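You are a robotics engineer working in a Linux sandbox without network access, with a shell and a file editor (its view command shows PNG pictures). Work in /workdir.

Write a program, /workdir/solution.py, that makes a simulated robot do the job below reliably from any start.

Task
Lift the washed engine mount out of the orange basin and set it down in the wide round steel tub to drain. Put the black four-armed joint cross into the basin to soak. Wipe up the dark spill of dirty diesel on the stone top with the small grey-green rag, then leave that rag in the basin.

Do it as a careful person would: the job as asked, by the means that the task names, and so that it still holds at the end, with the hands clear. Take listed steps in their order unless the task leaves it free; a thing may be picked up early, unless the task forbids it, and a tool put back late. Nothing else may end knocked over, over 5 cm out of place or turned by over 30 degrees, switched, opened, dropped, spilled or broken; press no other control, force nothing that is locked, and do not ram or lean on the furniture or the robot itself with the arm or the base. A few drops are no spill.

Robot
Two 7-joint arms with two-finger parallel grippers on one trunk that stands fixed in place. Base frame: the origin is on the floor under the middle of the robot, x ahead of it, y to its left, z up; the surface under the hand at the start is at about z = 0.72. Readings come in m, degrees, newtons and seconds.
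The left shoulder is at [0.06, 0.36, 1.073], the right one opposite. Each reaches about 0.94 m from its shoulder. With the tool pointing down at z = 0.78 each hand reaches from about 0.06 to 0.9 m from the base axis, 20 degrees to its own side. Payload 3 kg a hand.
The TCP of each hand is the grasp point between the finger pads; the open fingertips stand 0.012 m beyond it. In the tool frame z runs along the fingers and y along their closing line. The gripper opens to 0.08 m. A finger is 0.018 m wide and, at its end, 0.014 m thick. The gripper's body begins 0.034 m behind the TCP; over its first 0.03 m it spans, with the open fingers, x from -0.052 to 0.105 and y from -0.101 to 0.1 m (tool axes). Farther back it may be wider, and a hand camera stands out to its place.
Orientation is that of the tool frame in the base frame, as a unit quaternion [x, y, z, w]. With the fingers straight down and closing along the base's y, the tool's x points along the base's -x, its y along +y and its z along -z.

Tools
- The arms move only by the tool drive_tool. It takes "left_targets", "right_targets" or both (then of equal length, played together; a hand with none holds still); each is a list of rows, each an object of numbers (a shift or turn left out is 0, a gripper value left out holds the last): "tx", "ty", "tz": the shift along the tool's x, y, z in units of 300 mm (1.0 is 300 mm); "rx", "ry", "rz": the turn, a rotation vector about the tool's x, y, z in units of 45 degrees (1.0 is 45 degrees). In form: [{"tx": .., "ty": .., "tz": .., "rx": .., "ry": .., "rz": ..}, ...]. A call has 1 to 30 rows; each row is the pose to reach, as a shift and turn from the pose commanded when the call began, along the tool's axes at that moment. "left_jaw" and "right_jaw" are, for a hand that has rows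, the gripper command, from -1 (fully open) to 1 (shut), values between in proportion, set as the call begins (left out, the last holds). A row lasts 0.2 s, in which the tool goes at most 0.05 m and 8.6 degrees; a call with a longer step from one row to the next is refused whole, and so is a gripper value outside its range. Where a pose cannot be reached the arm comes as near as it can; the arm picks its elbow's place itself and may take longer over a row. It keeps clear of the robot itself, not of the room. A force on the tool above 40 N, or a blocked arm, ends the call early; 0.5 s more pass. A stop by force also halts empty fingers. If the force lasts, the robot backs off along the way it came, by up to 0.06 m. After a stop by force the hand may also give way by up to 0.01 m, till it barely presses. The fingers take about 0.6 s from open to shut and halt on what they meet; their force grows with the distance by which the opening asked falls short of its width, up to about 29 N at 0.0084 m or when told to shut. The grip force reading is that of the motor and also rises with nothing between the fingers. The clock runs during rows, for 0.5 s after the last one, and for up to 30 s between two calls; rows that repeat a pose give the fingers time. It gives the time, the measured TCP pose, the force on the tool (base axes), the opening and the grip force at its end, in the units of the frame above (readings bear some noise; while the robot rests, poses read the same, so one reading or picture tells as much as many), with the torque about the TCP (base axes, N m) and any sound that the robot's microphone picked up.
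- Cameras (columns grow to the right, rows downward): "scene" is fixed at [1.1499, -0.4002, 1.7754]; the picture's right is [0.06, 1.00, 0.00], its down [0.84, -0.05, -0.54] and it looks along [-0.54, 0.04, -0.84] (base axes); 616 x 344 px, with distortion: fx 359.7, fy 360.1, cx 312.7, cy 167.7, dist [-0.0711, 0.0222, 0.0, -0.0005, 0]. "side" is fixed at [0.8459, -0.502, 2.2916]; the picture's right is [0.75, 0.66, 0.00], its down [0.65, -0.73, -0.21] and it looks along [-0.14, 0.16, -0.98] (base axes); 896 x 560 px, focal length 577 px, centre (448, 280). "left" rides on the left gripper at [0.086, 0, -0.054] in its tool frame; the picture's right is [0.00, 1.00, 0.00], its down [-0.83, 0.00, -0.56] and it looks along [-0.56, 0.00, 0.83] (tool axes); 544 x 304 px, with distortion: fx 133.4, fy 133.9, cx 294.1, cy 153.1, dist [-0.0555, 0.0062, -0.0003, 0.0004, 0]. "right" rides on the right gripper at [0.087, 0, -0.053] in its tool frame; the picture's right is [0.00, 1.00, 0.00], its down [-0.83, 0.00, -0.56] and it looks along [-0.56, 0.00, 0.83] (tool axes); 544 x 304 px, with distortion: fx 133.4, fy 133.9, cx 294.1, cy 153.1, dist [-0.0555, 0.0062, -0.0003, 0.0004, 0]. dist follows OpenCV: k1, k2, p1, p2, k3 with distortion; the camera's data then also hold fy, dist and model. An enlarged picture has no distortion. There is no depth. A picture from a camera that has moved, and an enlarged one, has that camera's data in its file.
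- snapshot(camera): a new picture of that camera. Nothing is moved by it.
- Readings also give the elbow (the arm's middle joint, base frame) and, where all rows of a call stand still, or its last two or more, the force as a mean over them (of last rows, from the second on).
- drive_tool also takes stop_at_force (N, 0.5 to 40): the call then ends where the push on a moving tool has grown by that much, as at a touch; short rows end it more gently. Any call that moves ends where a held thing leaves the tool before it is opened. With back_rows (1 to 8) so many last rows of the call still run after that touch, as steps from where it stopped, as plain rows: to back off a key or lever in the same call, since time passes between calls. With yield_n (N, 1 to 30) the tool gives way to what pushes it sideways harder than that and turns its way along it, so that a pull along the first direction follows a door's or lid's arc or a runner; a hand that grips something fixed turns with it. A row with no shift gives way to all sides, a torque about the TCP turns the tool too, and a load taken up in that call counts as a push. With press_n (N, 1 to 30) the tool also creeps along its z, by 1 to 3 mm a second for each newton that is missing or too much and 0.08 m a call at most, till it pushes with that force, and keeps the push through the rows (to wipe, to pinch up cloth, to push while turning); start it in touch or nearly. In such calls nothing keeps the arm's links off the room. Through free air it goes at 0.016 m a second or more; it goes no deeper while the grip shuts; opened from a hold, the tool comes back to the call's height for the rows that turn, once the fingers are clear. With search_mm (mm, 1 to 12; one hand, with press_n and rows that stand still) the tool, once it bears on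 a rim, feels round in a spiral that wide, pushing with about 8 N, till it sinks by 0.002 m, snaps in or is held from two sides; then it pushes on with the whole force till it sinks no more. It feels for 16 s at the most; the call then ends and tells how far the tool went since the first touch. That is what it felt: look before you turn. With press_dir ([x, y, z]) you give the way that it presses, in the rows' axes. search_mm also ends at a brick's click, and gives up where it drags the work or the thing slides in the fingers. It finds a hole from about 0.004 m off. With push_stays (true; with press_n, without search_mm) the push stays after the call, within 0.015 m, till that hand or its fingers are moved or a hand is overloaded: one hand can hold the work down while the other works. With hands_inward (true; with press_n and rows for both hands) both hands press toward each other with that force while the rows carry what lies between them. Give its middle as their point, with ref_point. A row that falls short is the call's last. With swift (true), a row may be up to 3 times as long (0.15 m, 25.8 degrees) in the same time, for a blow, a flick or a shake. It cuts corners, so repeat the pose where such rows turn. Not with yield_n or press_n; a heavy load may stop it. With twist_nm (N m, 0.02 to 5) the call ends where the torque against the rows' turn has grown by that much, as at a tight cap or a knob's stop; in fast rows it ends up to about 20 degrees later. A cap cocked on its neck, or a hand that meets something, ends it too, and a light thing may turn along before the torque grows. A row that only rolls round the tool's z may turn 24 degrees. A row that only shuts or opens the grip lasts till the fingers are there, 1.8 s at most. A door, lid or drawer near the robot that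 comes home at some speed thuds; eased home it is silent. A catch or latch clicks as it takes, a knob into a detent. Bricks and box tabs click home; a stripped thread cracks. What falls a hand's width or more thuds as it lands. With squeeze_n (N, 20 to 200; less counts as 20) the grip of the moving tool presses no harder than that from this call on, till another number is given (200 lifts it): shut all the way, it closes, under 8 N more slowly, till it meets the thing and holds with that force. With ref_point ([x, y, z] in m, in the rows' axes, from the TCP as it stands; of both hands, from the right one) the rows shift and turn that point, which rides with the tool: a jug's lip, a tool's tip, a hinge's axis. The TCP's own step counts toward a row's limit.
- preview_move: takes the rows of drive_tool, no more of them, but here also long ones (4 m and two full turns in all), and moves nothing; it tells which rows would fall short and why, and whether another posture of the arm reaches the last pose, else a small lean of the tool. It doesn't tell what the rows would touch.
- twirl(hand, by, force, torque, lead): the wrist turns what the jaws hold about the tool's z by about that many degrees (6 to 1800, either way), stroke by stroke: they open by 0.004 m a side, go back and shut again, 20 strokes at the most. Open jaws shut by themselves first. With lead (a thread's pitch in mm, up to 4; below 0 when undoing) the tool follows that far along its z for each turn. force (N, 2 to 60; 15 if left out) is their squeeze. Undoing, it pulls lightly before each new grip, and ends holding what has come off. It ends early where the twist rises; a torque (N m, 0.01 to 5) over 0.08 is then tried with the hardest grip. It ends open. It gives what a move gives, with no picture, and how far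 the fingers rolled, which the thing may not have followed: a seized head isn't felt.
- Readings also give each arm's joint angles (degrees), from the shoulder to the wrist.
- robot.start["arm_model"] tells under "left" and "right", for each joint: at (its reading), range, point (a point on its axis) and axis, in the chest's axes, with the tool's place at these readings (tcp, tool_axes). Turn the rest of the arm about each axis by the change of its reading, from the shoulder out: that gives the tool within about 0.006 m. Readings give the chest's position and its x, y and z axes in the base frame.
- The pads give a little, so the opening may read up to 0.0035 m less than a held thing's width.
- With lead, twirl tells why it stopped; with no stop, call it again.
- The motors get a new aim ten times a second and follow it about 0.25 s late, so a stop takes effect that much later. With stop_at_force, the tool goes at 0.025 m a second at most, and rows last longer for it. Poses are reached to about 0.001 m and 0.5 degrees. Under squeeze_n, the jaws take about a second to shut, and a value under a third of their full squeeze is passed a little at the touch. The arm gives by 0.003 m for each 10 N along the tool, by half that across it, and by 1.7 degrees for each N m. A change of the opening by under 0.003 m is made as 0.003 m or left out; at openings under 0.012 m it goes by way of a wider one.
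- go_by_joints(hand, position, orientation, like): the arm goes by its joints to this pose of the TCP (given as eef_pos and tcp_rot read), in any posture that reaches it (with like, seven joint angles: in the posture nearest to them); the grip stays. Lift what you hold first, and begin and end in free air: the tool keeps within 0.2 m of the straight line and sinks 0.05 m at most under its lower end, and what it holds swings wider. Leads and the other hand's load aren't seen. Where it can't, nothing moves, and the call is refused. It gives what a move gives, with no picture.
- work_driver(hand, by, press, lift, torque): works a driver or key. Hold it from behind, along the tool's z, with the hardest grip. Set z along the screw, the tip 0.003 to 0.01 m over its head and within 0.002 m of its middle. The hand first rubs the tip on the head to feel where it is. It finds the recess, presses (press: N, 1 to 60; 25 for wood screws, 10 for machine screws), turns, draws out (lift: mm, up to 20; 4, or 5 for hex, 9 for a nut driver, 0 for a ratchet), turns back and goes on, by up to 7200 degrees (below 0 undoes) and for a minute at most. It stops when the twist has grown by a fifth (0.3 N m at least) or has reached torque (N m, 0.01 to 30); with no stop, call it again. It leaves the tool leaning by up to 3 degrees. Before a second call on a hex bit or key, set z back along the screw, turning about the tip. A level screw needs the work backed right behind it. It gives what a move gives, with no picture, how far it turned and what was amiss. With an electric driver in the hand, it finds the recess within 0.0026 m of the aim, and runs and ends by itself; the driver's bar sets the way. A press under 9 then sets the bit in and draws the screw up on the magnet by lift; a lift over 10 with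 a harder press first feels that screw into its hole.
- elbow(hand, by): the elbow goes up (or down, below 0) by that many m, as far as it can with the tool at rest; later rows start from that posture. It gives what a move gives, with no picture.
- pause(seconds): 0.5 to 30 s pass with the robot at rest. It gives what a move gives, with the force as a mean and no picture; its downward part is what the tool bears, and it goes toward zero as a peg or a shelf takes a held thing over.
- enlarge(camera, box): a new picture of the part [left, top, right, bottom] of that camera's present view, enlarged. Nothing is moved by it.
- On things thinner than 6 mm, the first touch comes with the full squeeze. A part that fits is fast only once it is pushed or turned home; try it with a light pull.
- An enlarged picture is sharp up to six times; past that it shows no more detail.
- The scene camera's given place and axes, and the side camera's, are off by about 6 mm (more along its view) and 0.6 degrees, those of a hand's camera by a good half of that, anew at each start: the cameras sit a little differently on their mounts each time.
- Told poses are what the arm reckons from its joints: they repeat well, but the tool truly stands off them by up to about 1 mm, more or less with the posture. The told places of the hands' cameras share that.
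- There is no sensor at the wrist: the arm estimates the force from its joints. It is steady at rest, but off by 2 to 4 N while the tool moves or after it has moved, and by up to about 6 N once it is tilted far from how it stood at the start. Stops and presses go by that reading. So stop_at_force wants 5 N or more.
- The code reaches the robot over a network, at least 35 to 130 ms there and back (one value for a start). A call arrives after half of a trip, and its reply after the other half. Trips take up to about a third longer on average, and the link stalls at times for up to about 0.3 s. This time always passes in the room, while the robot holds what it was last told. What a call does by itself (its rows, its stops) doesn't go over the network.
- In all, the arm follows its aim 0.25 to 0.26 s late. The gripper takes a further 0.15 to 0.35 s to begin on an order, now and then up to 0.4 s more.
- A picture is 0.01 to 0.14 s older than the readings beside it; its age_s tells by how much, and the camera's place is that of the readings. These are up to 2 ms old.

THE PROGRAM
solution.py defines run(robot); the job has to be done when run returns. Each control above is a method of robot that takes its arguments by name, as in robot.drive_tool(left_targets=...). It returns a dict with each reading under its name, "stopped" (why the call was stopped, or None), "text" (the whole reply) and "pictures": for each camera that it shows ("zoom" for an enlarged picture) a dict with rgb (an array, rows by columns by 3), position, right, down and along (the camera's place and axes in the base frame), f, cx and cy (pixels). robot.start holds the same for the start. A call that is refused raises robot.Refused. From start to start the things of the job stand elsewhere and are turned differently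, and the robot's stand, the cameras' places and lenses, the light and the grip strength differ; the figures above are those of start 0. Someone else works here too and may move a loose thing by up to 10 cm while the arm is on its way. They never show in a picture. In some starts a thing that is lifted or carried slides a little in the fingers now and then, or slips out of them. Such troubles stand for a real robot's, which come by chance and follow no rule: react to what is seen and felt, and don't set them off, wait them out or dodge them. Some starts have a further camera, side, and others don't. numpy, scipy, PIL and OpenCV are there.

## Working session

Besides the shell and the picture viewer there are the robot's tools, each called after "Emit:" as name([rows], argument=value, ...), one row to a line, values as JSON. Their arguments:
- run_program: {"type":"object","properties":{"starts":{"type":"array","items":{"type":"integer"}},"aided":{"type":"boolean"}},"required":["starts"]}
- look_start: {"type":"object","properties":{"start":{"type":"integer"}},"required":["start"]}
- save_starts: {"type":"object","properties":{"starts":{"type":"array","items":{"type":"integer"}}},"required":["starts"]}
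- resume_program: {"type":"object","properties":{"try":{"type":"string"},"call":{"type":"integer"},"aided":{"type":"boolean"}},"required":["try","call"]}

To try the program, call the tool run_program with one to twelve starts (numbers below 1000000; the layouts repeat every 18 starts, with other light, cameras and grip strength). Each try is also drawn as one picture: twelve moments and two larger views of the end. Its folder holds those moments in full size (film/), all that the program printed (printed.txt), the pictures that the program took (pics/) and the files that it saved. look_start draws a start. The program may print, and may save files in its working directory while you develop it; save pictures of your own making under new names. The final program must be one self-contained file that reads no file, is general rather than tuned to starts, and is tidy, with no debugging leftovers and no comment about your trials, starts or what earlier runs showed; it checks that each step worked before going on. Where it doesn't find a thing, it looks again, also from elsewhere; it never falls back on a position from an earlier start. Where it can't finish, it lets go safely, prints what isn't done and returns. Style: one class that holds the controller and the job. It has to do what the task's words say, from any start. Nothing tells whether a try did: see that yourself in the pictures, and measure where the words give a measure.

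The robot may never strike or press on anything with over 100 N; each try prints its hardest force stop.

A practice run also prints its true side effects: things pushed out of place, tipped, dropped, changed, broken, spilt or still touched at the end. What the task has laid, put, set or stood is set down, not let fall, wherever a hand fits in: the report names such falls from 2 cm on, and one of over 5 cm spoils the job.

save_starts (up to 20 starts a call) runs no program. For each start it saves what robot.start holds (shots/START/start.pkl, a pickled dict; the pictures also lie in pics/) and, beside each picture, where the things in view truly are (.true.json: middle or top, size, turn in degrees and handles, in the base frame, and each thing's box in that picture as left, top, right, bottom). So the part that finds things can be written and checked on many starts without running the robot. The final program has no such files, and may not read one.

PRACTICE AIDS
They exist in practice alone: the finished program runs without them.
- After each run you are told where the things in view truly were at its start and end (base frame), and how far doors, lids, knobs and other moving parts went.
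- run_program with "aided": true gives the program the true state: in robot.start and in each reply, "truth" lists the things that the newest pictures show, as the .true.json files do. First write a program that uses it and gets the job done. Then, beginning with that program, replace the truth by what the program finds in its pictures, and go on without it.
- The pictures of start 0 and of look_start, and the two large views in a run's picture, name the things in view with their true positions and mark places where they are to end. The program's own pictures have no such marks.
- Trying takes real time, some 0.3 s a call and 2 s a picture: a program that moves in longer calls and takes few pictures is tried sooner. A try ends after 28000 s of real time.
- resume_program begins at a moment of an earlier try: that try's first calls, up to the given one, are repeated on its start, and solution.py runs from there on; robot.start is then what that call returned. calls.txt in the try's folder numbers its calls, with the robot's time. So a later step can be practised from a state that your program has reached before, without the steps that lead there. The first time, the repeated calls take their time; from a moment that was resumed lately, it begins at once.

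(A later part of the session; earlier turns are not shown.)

```bash
cd /workdir; ls runs | tail -20; cat runs/034_start4005/log.txt | head -250
```

```text
029_start3002
030_start2013
030_start2016
030_start3002
030_start3003
031_start3002
032_start2007
033_start3002
034_start4001
034_start4002
034_start4003
034_start4004
034_start4005
034_start4006
034_start4007
034_start4008
034_start4009
034_start4010
034_start4011
034_start4012
> locate_spill  
  drive [0.380,0.320,1.150,-45,0] hand=left -> None | t=2.4 p=[0.335,-0.467,1.147,0.115,0.] F=[0.4, -0.5, -0.4] o=0.0799 g=0.0
  find_spill <pic left> [0.480,-0.080] 0.220  -> [0.489,-0.212]
  find_rag <pic left> [0.480,-0.080] 0.220  -> [0.52,-0.074,29.106]
  find_spill <pic scene> [0.480,-0.080] 0.220  -> [0.509,-0.208]
  find_spill <pic side> [0.480,-0.080] 0.220  -> [0.481,-0.209]
< locate_spill  -> None
best_match  -> [0.611,[0.752,-0.616,0.]]
find_vessel basin [<pic None>,<pic None>,<pic None>] [0.600,-0.300] [0.340,0.580] 0.004  -> [0.752,-0.616]
drive [0.622,-0.616,1.200,0,0]  -> None | t=5.2 p=[0.622,-0.616,1.201,0.114,-0.114] F=[1.0, 0.5, -0.5] o=0.0799 g=0.1
best_match  -> [0.543,[0.746,-0.616,0.]]
find_vessel basin [<pic right>] [0.752,-0.616] 0.120  -> [0.746,-0.616]
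best_match  -> [0.596,[0.796,-0.184,0.]]
find_vessel tub [<pic None>,<pic None>,<pic None>] [0.600,-0.300] [0.340,0.580] 0.004  -> [0.796,-0.184]
drive [0.666,-0.184,1.200,0,0]  -> None | t=8.1 p=[0.667,-0.184,1.198,-0.229,0.] F=[0.2, -1.1, -1.2] o=0.0799 g=0.0
best_match  -> [0.685,[0.796,-0.184,0.]]
find_vessel tub [<pic right>] [0.796,-0.184] 0.120  -> [0.796,-0.184]
> move_mount  
  > fetch mount 
    set_jaws 0.080  -> None | t=9.6 p=[0.667,-0.184,1.198,-0.115,0.] F=[-0.1, -0.4, -0.9] o=0.0799 g=0.1
    > locate mount 
      drive [0.735,-0.612,1.035,0,0]  -> None | t=12.6 p=[0.735,-0.612,1.036,-0.115,-0.] F=[-0.5, 0.0, -0.6] o=0.0799 g=0.0
      best_match  -> [0.629,[0.78,-0.617,120.]]
      find_mount <pic right> [0.746,-0.616] 0.120  -> [0.78,-0.617,120.]
    < locate  -> [0.78,-0.617,120.]
    reachable  -> True
    choose  -> [[0.78,-0.617,1.035,-60.,0.],[0.78,-0.617,0.92,-60.,0.],[0.78,-0.617,0.835,-60.,0.]]
    drive [0.78,-0.617,1.035,-60.,0.]  -> None | t=16.1 p=[0.78,-0.617,1.035,-59.902,0.355] F=[0.5, -0.5, -0.4] o=0.0799 g=0.0
    best_match  -> [0.801,[0.784,-0.62,120.]]
    find_mount <pic right> [0.78,-0.617,120.] 0.030  -> [0.784,-0.62,120.]
    reachable  -> True
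    choose  -> [[0.784,-0.62,1.035,-60.,0.],[0.784,-0.62,0.92,-60.,0.],[0.784,-0.62,0.835,-60.,0.]]
    drive [0.784,-0.62,1.035,-60.,0.]  -> None | t=17.4 p=[0.784,-0.619,1.035,-59.902,-0.099] F=[1.0, 0.7, 0.9] o=0.0799 g=0.1
    drive [0.784,-0.62,0.92,-60.,0.] step=0.030 -> None | t=18.8 p=[0.784,-0.621,0.919,-60.001,-0.198] F=[-0.3, -0.9, -0.3] o=0.0799 g=0.1
    best_match  -> [0.624,[0.786,-0.623,120.]]
    find_mount <pic right> [0.784,-0.62,120.] 0.030 lenient=True -> [0.786,-0.623,120.]
    drive [0.784,-0.62,0.84,-60.,0.] step=0.003 stop_at_force=8 -> None | t=25.2 p=[0.784,-0.62,0.84,-60.001,0.256] F=[0.8, -0.2, -0.4] o=0.0799 g=0.1
    drive [0.784,-0.62,0.835,-60.,0.] step=0.002 stop_at_force=6 -> None | t=26.4 p=[0.784,-0.62,0.835,-60.001,0.256] F=[1.1, -0.1, 0.0] o=0.0799 g=0.1
    set_jaws 0  -> None | t=28.2 p=[0.783,-0.621,0.835,-60.101,-0.099] F=[-1.7, -1.4, 1.3] o=0.05 g=23.5
    drive [0.783,-0.621,0.853,-60.101,-0.099] [0.783,-0.621,0.853,-60.101,-0.099] [0.783,-0.621,0.853,-60.101,-0.099] [0.783,-0.621,1.025,-60.101,0.] step=0.020 -> None | t=31.9 p=[0.784,-0.62,1.026,-60.001,0.] F=[0.9, -0.2, -20.6] o=0.05 g=22.9
    still_held   -> True
  < fetch  -> [0.784,-0.62,120.]
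  > deliver mount tub [[-0.,-0.],[-0.019,-0.005],[-0.039,-0.009],..] 0.835 
    reachable  -> True
    choose  -> [[0.796,-0.184,1.025,0.,0.],[0.796,-0.184,0.835,0.,0.]]
    drive [0.796,-0.184,1.025,0.,0.] step=0.025 -> None | t=37.0 p=[0.796,-0.184,1.024,-0.229,0.114] F=[0.1, -0.3, -19.0] o=0.05 g=22.8
    still_held   -> True
    best_match  -> [0.612,[0.8,-0.18,0.]]
    find_vessel tub [<pic scene>,<pic left>] [0.796,-0.184] 0.130 0.004  -> [0.8,-0.18]
    vessel_moved tub  -> False
    drive [0.796,-0.184,0.88,0.,0.] step=0.005 stop_at_force=10 -> None | t=44.3 p=[0.796,-0.185,0.881,-0.229,0.001] F=[1.5, -1.2, -20.1] o=0.05 g=23.4
    still_held   -> True
    drive [0.796,-0.184,0.827,0.,0.] step=0.002 stop_at_force=12 -> stopped in row 26 (right hand): the force on the tool changed by as much as was asked; the | t=50.1 p=[0.797,-0.184,0.837,0.23,0.344] F=[-1.0, -0.3, -17.3] o=0.05 g=23.1
    best_match  -> [0.453,[0.8,-0.18,0.]]
    find_vessel tub [<pic scene>,<pic left>] [0.796,-0.184] 0.130 0.004  -> [0.8,-0.18]
    vessel_moved tub  -> False
    set_jaws 0.068  -> None | t=52.8 p=[0.796,-0.184,0.836,0.115,0.] F=[0.3, 0.1, 0.1] o=0.068 g=0.0
    drive [0.796,-0.184,0.836,0.115,0.] [0.796,-0.184,0.96,0.115,0.] [0.760,-0.193,1.035,0,0]  -> None | t=55.4 p=[0.76,-0.192,1.034,0.115,0.] F=[0.0, -1.0, 0.0] o=0.068 g=0.0
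    best_match  -> [0.820,[0.794,-0.182,0.]]
    find_mount <pic right> [0.796,-0.184,0.835,0.,0.] 0.060  -> [0.794,-0.182,0.]
  < deliver  -> True
< move_mount  -> None
> soak_cross  
  > fetch cross 
    set_jaws 0.080  -> None | t=58.4 p=[0.76,-0.192,1.036,0.115,0.] F=[0.3, -0.5, -0.4] o=0.0799 g=0.1
    > locate cross 
      drive [0.420,-0.330,1.120,0,0]  -> None | t=61.1 p=[0.42,-0.33,1.119,0.114,0.229] F=[0.4, -0.6, -0.5] o=0.0799 g=0.2
      best_match  -> [0.675,[0.426,-0.524,40.]]
      find_cross <pic right> [0.480,-0.330] [0.210,0.220]  -> [0.426,-0.524,40.]
      drive [0.426,-0.524,0.980,0,0]  -> None | t=63.5 p=[0.426,-0.523,0.981,0.229,0.] F=[0.6, -1.5, -1.2] o=0.0799 g=0.1
      best_match  -> [0.700,[0.425,-0.528,40.]]
      find_cross <pic right> [0.426,-0.524,40.] 0.120  -> [0.425,-0.528,40.]
    < locate  -> [0.425,-0.528,40.]
    reachable  -> True
    choose  -> [[0.425,-0.528,0.98,-5.,0.],[0.425,-0.528,0.8,-5.,0.],[0.425,-0.528,0.737,-5.,0.]]
    drive [0.425,-0.528,0.98,-5.,0.]  -> None | t=65.2 p=[0.425,-0.528,0.98,-5.159,-0.234] F=[-1.1, -0.5, -1.2] o=0.0799 g=0.2
    best_match  -> [0.700,[0.425,-0.528,40.]]
    find_cross <pic right> [0.425,-0.528,40.] 0.030  -> [0.425,-0.528,40.]
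    reachable  -> True
    choose  -> [[0.425,-0.528,0.98,-5.,0.],[0.425,-0.528,0.8,-5.,0.],[0.425,-0.528,0.737,-5.,0.]]
    drive [0.425,-0.528,0.98,-5.,0.]  -> None | t=66.4 p=[0.425,-0.527,0.981,-5.044,0.239] F=[-0.1, -0.3, -1.6] o=0.0799 g=0.0
    drive [0.425,-0.528,0.8,-5.,0.] step=0.030 -> None | t=68.2 p=[0.424,-0.527,0.799,-5.044,-0.125] F=[0.8, 0.3, -0.6] o=0.0799 g=0.0
    best_match  -> [0.519,[0.425,-0.527,40.]]
    find_cross <pic right> [0.425,-0.528,40.] 0.030 lenient=True -> [0.425,-0.527,40.]
    drive [0.425,-0.528,0.742,-5.,0.] step=0.003 stop_at_force=8 -> None | t=72.8 p=[0.425,-0.528,0.742,-5.043,-0.333] F=[1.1, -1.2, -1.0] o=0.0799 g=0.0
    drive [0.425,-0.528,0.737,-5.,0.] step=0.002 stop_at_force=6 -> None | t=74.2 p=[0.425,-0.528,0.737,-5.044,-0.005] F=[0.7, -0.9, -0.4] o=0.0799 g=0.0
    set_jaws 0  -> None | t=76.0 p=[0.425,-0.528,0.738,-5.159,0.349] F=[0.5, -1.3, -0.5] o=0.0495 g=22.8
    drive [0.425,-0.528,0.756,-5.159,0.349] [0.475,-0.442,0.756,-5.159,0.349] [0.475,-0.442,0.8,-5.159,0.349] [0.475,-0.442,0.96,-5.159,0.] step=0.020 -> None | t=80.0 p=[0.474,-0.442,0.959,-5.044,-0.015] F=[0.4, -1.2, -5.0] o=0.0403 g=23.2
    still_held   -> True
  < fetch  -> [0.425,-0.528,40.]
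  > deliver cross basin [[0.044,-0.014]] 0.741 
    reachable  -> True
    choose  -> [[0.79,-0.63,0.96,0.,0.],[0.79,-0.63,0.741,0.,0.]]
    drive [0.79,-0.63,0.96,0.,0.] step=0.025 -> stopped in row 12 (right hand): the held thing left the tool; the commanded pose is now th | t=83.0 p=[0.718,-0.586,0.961,-1.032,0.118] F=[-1.0, -0.7, 0.0] o=0.0119 g=0.1
    still_held   -> False
  < deliver  -> False
  > fetch cross 
    set_jaws 0.080  -> None | t=85.0 p=[0.718,-0.587,0.961,-1.031,0.003] F=[-1.3, -1.1, -0.4] o=0.0799 g=0.0
    > locate cross 
      drive [0.718,-0.586,0.980,0,0]  -> None | t=85.8 p=[0.718,-0.586,0.98,0.115,0.229] F=[0.2, -0.1, -1.1] o=0.0799 g=0.1
      best_match  -> [0.600,[0.703,-0.601,25.]]
      find_cross <pic right> [0.718,-0.586] 0.120  -> [0.703,-0.601,25.]
    < locate  -> [0.703,-0.601,25.]
    reachable  -> True
    choose  -> [[0.724,-0.609,0.98,-20.,0.],[0.724,-0.609,0.8,-20.,-20.],[0.703,-0.601,0.739,-20.,-20.]]
    drive [0.724,-0.609,0.98,-20.,0.]  -> None | t=87.8 p=[0.724,-0.609,0.981,-20.149,0.04] F=[1.1, -0.3, -0.7] o=0.0799 g=0.0
    best_match  -> [0.595,[0.703,-0.602,25.]]
    find_cross <pic right> [0.703,-0.601,25.] 0.030  -> [0.703,-0.602,25.]
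    reachable  -> True
    choose  -> [[0.724,-0.61,0.98,-20.,0.],[0.724,-0.61,0.8,-20.,-20.],[0.703,-0.602,0.739,-20.,-20.]]
    drive [0.724,-0.61,0.98,-20.,0.]  -> None | t=89.1 p=[0.724,-0.609,0.98,-20.036,0.04] F=[0.8, 0.0, -1.0] o=0.0799 g=0.0
    drive [0.724,-0.61,0.8,-20.,-20.] step=0.030 -> None | t=91.0 p=[0.723,-0.609,0.8,-20.029,-20.143] F=[1.0, -0.2, -2.9] o=0.0799 g=0.0
    best_match  -> [0.532,[0.703,-0.603,25.]]
    find_cross <pic right> [0.703,-0.602,25.] 0.030 lenient=True -> [0.703,-0.603,25.]
    drive [0.703,-0.602,0.744,-20.,-20.] step=0.003 stop_at_force=8 -> None | t=95.8 p=[0.703,-0.602,0.744,-20.052,-20.052] F=[1.5, -1.0, -0.6] o=0.0799 g=0.1
    drive [0.703,-0.602,0.739,-20.,-20.] step=0.002 stop_at_force=6 -> stopped in row 4 (right hand): the force on the tool changed by as much as was asked; the  | t=97.6 p=[0.703,-0.603,0.74,-19.927,-20.157] F=[0.1, 0.2, 0.7] o=0.0799 g=0.1
    set_jaws 0  -> None | t=99.4 p=[0.703,-0.603,0.74,-19.731,-19.961] F=[0.5, -0.3, -1.0] o=0.0509 g=22.8
    drive [0.709,-0.605,0.758,-19.731,-19.961] [0.709,-0.605,0.758,-19.731,-19.961] [0.724,-0.61,0.8,-19.731,-19.961] [0.724,-0.61,0.96,-19.731,0.] step=0.020 -> None | t=102.6 p=[0.723,-0.611,0.959,-19.81,-0.206] F=[1.1, -0.3, -5.7] o=0.05 g=20.8
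    still_held   -> True
  < fetch  -> [0.703,-0.602,25.]
  > deliver cross basin [[0.044,-0.014]] 0.741 
    reachable  -> True
    choose  -> [[0.79,-0.63,0.96,0.,0.],[0.79,-0.63,0.741,0.,0.]]
    drive [0.79,-0.63,0.96,0.,0.] step=0.025 -> None | t=103.9 p=[0.79,-0.63,0.961,0.23,0.116] F=[0.4, -1.3, -5.1] o=0.05 g=21.5
    still_held   -> True
    best_match  -> [0.330,[0.762,-0.612,0.]]
    find_vessel basin [<pic scene>,<pic left>] [0.746,-0.616] 0.130 0.004  -> [0.762,-0.612]
    vessel_moved basin  -> False
    drive [0.79,-0.63,0.786,0.,0.] step=0.005 stop_at_force=10 -> None | t=112.2 p=[0.79,-0.631,0.786,-0.458,-0.229] F=[0.3, -1.6, -3.0] o=0.05 g=20.9
    still_held   -> True
    drive [0.79,-0.63,0.733,0.,0.] step=0.002 stop_at_force=6 -> stopped in row 27 (right hand): the force on the tool changed by as much as was asked; the | t=118.2 p=[0.791,-0.63,0.742,-0.115,-0.115] F=[1.2, -0.4, -4.3] o=0.0499 g=20.9
    best_match  -> [0.337,[0.758,-0.612,0.]]
    find_vessel basin [<pic scene>,<pic left>] [0.746,-0.616] 0.130 0.004  -> [0.758,-0.612]
    vessel_moved basin  -> False
    set_jaws 0.068  -> None | t=120.3 p=[0.79,-0.63,0.742,-0.,-0.115] F=[1.4, -0.4, -0.6] o=0.0679 g=0.1
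    drive [0.79,-0.63,0.8,-0.,-0.115] [0.79,-0.63,0.96,-0.,0.] [0.735,-0.610,0.980,0,0]  -> None | t=122.7 p=[0.734,-0.61,0.98,-0.,0.458] F=[-0.4, 0.7, -0.9] o=0.0679 g=0.0
    best_match  -> [0.554,[0.792,-0.626,45.]]
    find_cross <pic right> [0.79,-0.63,0.741,0.,0.] 0.060  -> [0.792,-0.626,45.]
  < deliver  -> True
< soak_cross  -> None
> wipe_spill  
  drive [0.329,-0.212,1.000,0,0]  -> None | t=126.5 p=[0.329,-0.213,1.001,0.229,-0.001] F=[1.2, -0.3, -1.1] o=0.0679 g=0.1
  find_spill <pic right> [0.489,-0.212] 0.060  -> [0.492,-0.216]
  > fetch rag 
    set_jaws 0.080  -> None | t=128.4 p=[0.329,-0.213,1.001,0.344,-0.23] F=[0.6, -0.4, -0.9] o=0.0799 g=0.1
    > locate rag 
      drive [0.520,-0.074,0.980,0,0]  -> None | t=130.2 p=[0.52,-0.074,0.98,-0.344,-0.115] F=[0.0, -1.6, -0.6] o=0.0799 g=0.0
      find_rag <pic right> [0.52,-0.074,29.106] 0.120  -> [0.52,-0.07,28.293]
    < locate  -> [0.52,-0.07,28.293]
    reachable  -> True
    choose  -> [[0.52,-0.07,0.98,28.293,0.],[0.52,-0.07,0.8,28.293,0.],[0.52,-0.07,0.734,28.293,0.]]
    drive [0.52,-0.07,0.98,28.293,0.]  -> None | t=131.8 p=[0.52,-0.07,0.98,28.601,0.028] F=[1.0, -1.4, -1.0] o=0.0799 g=0.0
    find_rag <pic right> [0.52,-0.07,28.293] 0.030  -> [0.518,-0.072,28.242]
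    reachable  -> True
    choose  -> [[0.518,-0.072,0.98,28.242,0.],[0.518,-0.072,0.8,28.242,0.],[0.518,-0.072,0.734,28.242,0.]]
    drive [0.518,-0.072,0.98,28.242,0.]  -> None | t=132.9 p=[0.518,-0.072,0.98,28.239,0.139] F=[1.5, 0.5, -0.7] o=0.0799 g=0.1
    drive [0.518,-0.072,0.8,28.242,0.] step=0.030 -> None | t=134.8 p=[0.518,-0.072,0.799,28.378,0.056] F=[0.5, -0.9, -0.5] o=0.0799 g=0.1
    find_rag <pic right> [0.518,-0.072,28.242] 0.030 lenient=True -> [0.518,-0.072,28.118]
    drive [0.518,-0.072,0.739,28.242,0.] step=0.003 stop_at_force=8 -> None | t=139.5 p=[0.518,-0.073,0.74,27.766,0.167] F=[-0.2, 0.4, 0.0] o=0.0799 g=0.0
    drive [0.518,-0.072,0.734,28.242,0.] step=0.002 stop_at_force=6 -> None | t=140.9 p=[0.518,-0.072,0.734,28.35,0.056] F=[0.0, -0.2, -0.6] o=0.0799 g=0.0
    set_jaws 0  -> None | t=144.3 p=[0.518,-0.071,0.734,28.239,-0.222] F=[-0.3, -0.9, 1.1] o=0.0043 g=22.8
    drive [0.519,-0.071,0.752,28.239,-0.222] [0.519,-0.071,0.752,28.239,-0.222] [0.519,-0.071,0.8,28.239,-0.222] [0.519,-0.071,1.02,28.239,0.] step=0.020 -> None | t=148.0 p=[0.518,-0.072,1.02,28.239,-0.361] F=[0.7, 0.0, -2.9] o=0.0043 g=22.7
    still_held   -> True
  < fetch  -> [0.518,-0.072,28.242]
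  > rub [0.492,-0.216] 
    reachable  -> True
    choose  -> [[0.492,-0.216,1.02,30.,0.],[0.492,-0.216,0.736,30.,0.],[0.46,-0.188,0.736,30.,0.],..]
    drive [0.492,-0.216,1.02,30.,0.] step=0.040 -> None | t=149.6 p=[0.492,-0.216,1.02,30.018,0.281] F=[0.9, -0.6, -0.8] o=0.0043 g=23.5
    still_held   -> True
    drive [0.492,-0.216,0.781,30.,0.] step=0.005 stop_at_force=10 -> None | t=160.4 p=[0.492,-0.216,0.781,30.018,-0.221] F=[0.3, -0.7, 0.5] o=0.0043 g=23.8
    still_held   -> True
    drive [0.492,-0.216,0.728,30.,0.] step=0.002 stop_at_force=6 -> stopped in row 26 (right hand): the force on the tool changed by as much as was asked; the | t=166.3 p=[0.492,-0.216,0.735,30.018,-0.221] F=[0.3, -0.4, -0.4] o=0.0043 g=23.0
    set_jaws 0.044  -> None | t=168.2 p=[0.492,-0.216,0.734,30.018,-0.221] F=[0.9, -0.1, -1.5] o=0.0445 g=0.1
    drive [0.492,-0.216,0.83,30.,0.] step=0.020 -> None | t=169.9 p=[0.492,-0.217,0.83,30.018,0.] F=[-0.2, 0.1, -1.8] o=0.0445 g=0.0
    find_rag <pic right> [0.492,-0.216] 0.050  -> [0.496,-0.218,20.445]
    set_jaws 0.012  -> None | t=171.7 p=[0.491,-0.216,0.83,30.018,0.] F=[-0.5, -0.2, -0.7] o=0.0124 g=0.0
    drive [0.496,-0.218,0.771,30.,0.] step=0.020 -> None | t=172.9 p=[0.496,-0.218,0.771,30.018,0.] F=[0.5, -0.7, -0.7] o=0.0124 g=0.1
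    drive [0.496,-0.218,0.731,30.,0.] step=0.002 stop_at_force=6 -> stopped in row 21 (right hand): the force on the tool changed by as much as was asked; the | t=177.7 p=[0.497,-0.217,0.737,30.018,0.] F=[0.0, -1.5, 2.4] o=0.0124 g=0.0
    drive [0.46,-0.188,0.737,30.,0.] [0.5,-0.258,0.737,30.,0.] [0.48,-0.223,0.737,30.,0.] step=0.008 press_n=5 -> None | t=182.5 p=[0.48,-0.224,0.736,30.018,0.192] F=[0.8, -2.8, 3.5] o=0.0119 g=0.6
    drive [0.484,-0.174,0.736,30.,0.] [0.524,-0.244,0.736,30.,0.] [0.504,-0.209,0.736,30.,0.] step=0.008 press_n=5 -> None | t=187.5 p=[0.504,-0.21,0.736,30.018,0.14] F=[0.3, -3.5, 3.8] o=0.0119 g=0.9
    drive [0.472,-0.181,0.736,30.,0.] [0.512,-0.251,0.736,30.,0.] [0.492,-0.216,0.736,30.,0.] step=0.008 press_n=5 -> None | t=192.3 p=[0.492,-0.216,0.736,30.018,-0.17] F=[2.1, -3.0, 6.0] o=0.0119 g=0.5
    drive [0.46,-0.188,0.736,30.,0.] [0.5,-0.258,0.736,30.,0.] [0.48,-0.223,0.736,30.,0.] step=0.008 press_n=5 -> None | t=197.1 p=[0.48,-0.224,0.736,30.018,-0.03] F=[0.9, -2.3, 5.4] o=0.0119 g=0.8
    drive [0.484,-0.174,0.736,30.,0.] [0.524,-0.244,0.736,30.,0.] [0.504,-0.209,0.736,30.,0.] step=0.008 press_n=5 -> None | t=202.1 p=[0.503,-0.209,0.736,30.018,0.059] F=[1.3, -2.4, 4.0] o=0.0119 g=1.1
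    drive [0.472,-0.181,0.736,30.,0.] [0.512,-0.251,0.736,30.,0.] [0.492,-0.216,0.736,30.,0.] step=0.008 press_n=5 -> None | t=206.9 p=[0.493,-0.217,0.736,29.907,0.111] F=[1.6, -3.5, 4.0] o=0.0119 g=0.9
    drive [0.46,-0.188,0.736,30.,0.] [0.5,-0.258,0.736,30.,0.] [0.48,-0.223,0.736,30.,0.] step=0.008 press_n=5 -> None | t=211.7 p=[0.48,-0.223,0.736,29.907,0.111] F=[0.2, -4.0, 4.9] o=0.0119 g=0.9
    drive [0.484,-0.174,0.736,30.,0.] [0.524,-0.244,0.736,30.,0.] [0.504,-0.209,0.736,30.,0.] step=0.008 press_n=5 -> None | t=216.4 p=[0.504,-0.209,0.736,30.018,-0.17] F=[2.7, -0.9, 4.3] o=0.0119 g=0.1
    drive [0.472,-0.181,0.736,30.,0.] [0.512,-0.251,0.736,30.,0.] [0.492,-0.216,0.736,30.,0.] step=0.008 press_n=5 -> None | t=221.2 p=[0.491,-0.216,0.736,30.128,-0.081] F=[2.4, -1.9, 5.5] o=0.0119 g=0.6
    drive [0.46,-0.188,0.736,30.,0.] [0.5,-0.258,0.736,30.,0.] [0.48,-0.223,0.736,30.,0.] step=0.008 press_n=5 -> None | t=226.0 p=[0.48,-0.223,0.736,30.018,-0.081] F=[1.7, -3.0, 5.8] o=0.0119 g=0.7
    drive [0.48,-0.223,0.8,30.018,-0.081] step=0.015 -> None | t=227.6 p=[0.478,-0.223,0.798,30.128,-0.111] F=[0.0, -1.0, -1.7] o=0.0115 g=0.1
  < rub  -> None
  > fetch rag 
    set_jaws 0.080  -> None | t=229.8 p=[0.478,-0.223,0.798,30.128,-0.111] F=[-0.1, -0.8, -1.6] o=0.0796 g=0.0
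    > locate rag 
      drive [0.479,-0.222,0.8,30.128,-0.111] [0.479,-0.222,0.96,30.128,0.] [0.480,-0.223,0.980,0,0]  -> None | t=232.4 p=[0.48,-0.223,0.979,-0.344,0.114] F=[-1.0, -0.5, -2.0] o=0.0796 g=0.0
      find_rag <pic right> [0.48,-0.223] 0.120  -> [0.482,-0.225,22.766]
    < locate  -> [0.482,-0.225,22.766]
    reachable  -> True
    choose  -> [[0.482,-0.225,0.98,22.766,0.],[0.482,-0.225,0.8,22.766,0.],[0.482,-0.225,0.734,22.766,0.]]
    drive [0.482,-0.225,0.98,22.766,0.]  -> None | t=234.0 p=[0.482,-0.225,0.98,22.957,0.046] F=[-0.8, -0.7, -1.4] o=0.0796 g=0.0
    find_rag <pic right> [0.482,-0.225,22.766] 0.030  -> [0.48,-0.225,22.494]
    reachable  -> True
    choose  -> [[0.48,-0.225,0.98,22.494,0.],[0.48,-0.225,0.8,22.494,0.],[0.48,-0.225,0.734,22.494,0.]]
    drive [0.48,-0.225,0.98,22.494,0.]  -> None | t=235.0 p=[0.481,-0.225,0.98,22.261,-0.382] F=[1.1, -0.4, -0.2] o=0.0796 g=0.1
    drive [0.48,-0.225,0.8,22.494,0.] step=0.030 -> None | t=236.8 p=[0.48,-0.225,0.8,22.732,0.225] F=[-0.3, 0.8, -0.6] o=0.0796 g=0.1
    find_rag <pic right> [0.48,-0.225,22.494] 0.030 lenient=True -> [0.482,-0.225,22.319]
    drive [0.48,-0.225,0.739,22.494,0.] step=0.003 stop_at_force=8 -> None | t=241.7 p=[0.48,-0.225,0.739,22.732,0.247] F=[-0.2, -0.8, -0.2] o=0.0796 g=0.0
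    drive [0.48,-0.225,0.734,22.494,0.] step=0.002 stop_at_force=6 -> None | t=243.1 p=[0.48,-0.225,0.734,22.148,-0.157] F=[0.4, 0.2, 0.0] o=0.0796 g=0.1
    set_jaws 0  -> None | t=246.3 p=[0.48,-0.226,0.734,22.148,-0.157] F=[0.7, 0.0, 0.3] o=0.005 g=15.5
    drive [0.481,-0.225,0.752,22.148,-0.157] [0.481,-0.225,0.752,22.148,-0.157] [0.481,-0.225,0.8,22.148,-0.157] [0.481,-0.225,1.02,22.148,0.] step=0.020 -> None | t=250.1 p=[0.481,-0.226,1.019,22.26,-0.315] F=[-0.2, 0.2, -2.5] o=0.005 g=15.4
    still_held   -> True
  < fetch  -> [0.48,-0.225,22.494]
  drive [0.735,-0.612,1.020,0,0] step=0.040 -> None | t=253.1 p=[0.735,-0.611,1.021,0.,0.344] F=[0.5, -0.3, -0.6] o=0.005 g=15.5
  still_held   -> True
  unobstructed <pic left> [0.489,-0.212]  -> True
  residue <pic left> [0.489,-0.212]  -> []
  unobstructed <pic scene> [0.509,-0.208]  -> True
  residue <pic scene> [0.509,-0.208]  -> []
  unobstructed <pic side> [0.481,-0.209]  -> True
  residue <pic side> [0.481,-0.209]  -> []
< wipe_spill  -> None
> leave_rag  
  > deliver rag basin [[0.008,0.048]] 0.764 
    reachable  -> True
    choose  -> [[0.754,-0.568,1.02,45.,0.],[0.754,-0.568,0.764,45.,0.]]
    drive [0.754,-0.568,1.02,45.,0.] step=0.025 -> None | t=255.5 p=[0.754,-0.568,1.019,44.56,-0.318] F=[0.4, -0.5, -1.3] o=0.005 g=15.4
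    still_held   -> True
    best_match  -> [0.324,[0.758,-0.612,0.]]
    find_vessel basin [<pic scene>,<pic left>] [0.746,-0.616] 0.130 0.004  -> [0.758,-0.612]
    vessel_moved basin  -> False
    drive [0.754,-0.568,0.809,45.,0.] step=0.005 stop_at_force=10 -> None | t=265.3 p=[0.754,-0.568,0.809,45.178,-0.044] F=[1.8, -0.3, -0.5] o=0.005 g=15.4
    still_held   -> True
    drive [0.754,-0.568,0.756,45.,0.] step=0.002 stop_at_force=6 -> None | t=271.3 p=[0.753,-0.568,0.756,45.178,-0.044] F=[0.5, -0.4, -1.3] o=0.005 g=15.5
    best_match  -> [0.308,[0.758,-0.612,0.]]
    find_vessel basin [<pic scene>,<pic left>] [0.746,-0.616] 0.130 0.004  -> [0.758,-0.612]
    vessel_moved basin  -> False
    set_jaws 0.045  -> None | t=273.5 p=[0.753,-0.568,0.756,44.667,-0.044] F=[0.7, -0.2, -1.0] o=0.045 g=0.1
    drive [0.754,-0.568,0.8,44.667,-0.044] [0.754,-0.568,0.96,44.667,0.] [0.750,-0.567,0.980,0,0]  -> None | t=276.4 p=[0.75,-0.568,0.98,-0.115,-0.] F=[0.0, 1.5, -1.4] o=0.045 g=0.0
    find_rag <pic right> [0.754,-0.568,0.764,45.,0.] 0.060  -> [0.776,-0.544,48.555]
  < deliver  -> True
< leave_rag  -> None
> withdraw  
  set_jaws 0.080  -> None | t=278.5 p=[0.75,-0.568,0.98,0.,0.115] F=[-0.4, 1.8, -1.3] o=0.0799 g=0.0
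  drive [0.400,-0.450,1.150,0,0]  -> None | t=281.4 p=[0.399,-0.452,1.15,0.114,0.229] F=[-1.0, -1.0, -0.7] o=0.0799 g=0.1
< withdraw  -> None
END vessels={'basin': '[0.746,-0.616]', 'tub': '[0.796,-0.184]'} spill={'left': '[0.489,-0.212]', 'scene': '[0.509,-0.208]', 'side': '[0.481,-0.209]'} cpu=7
```

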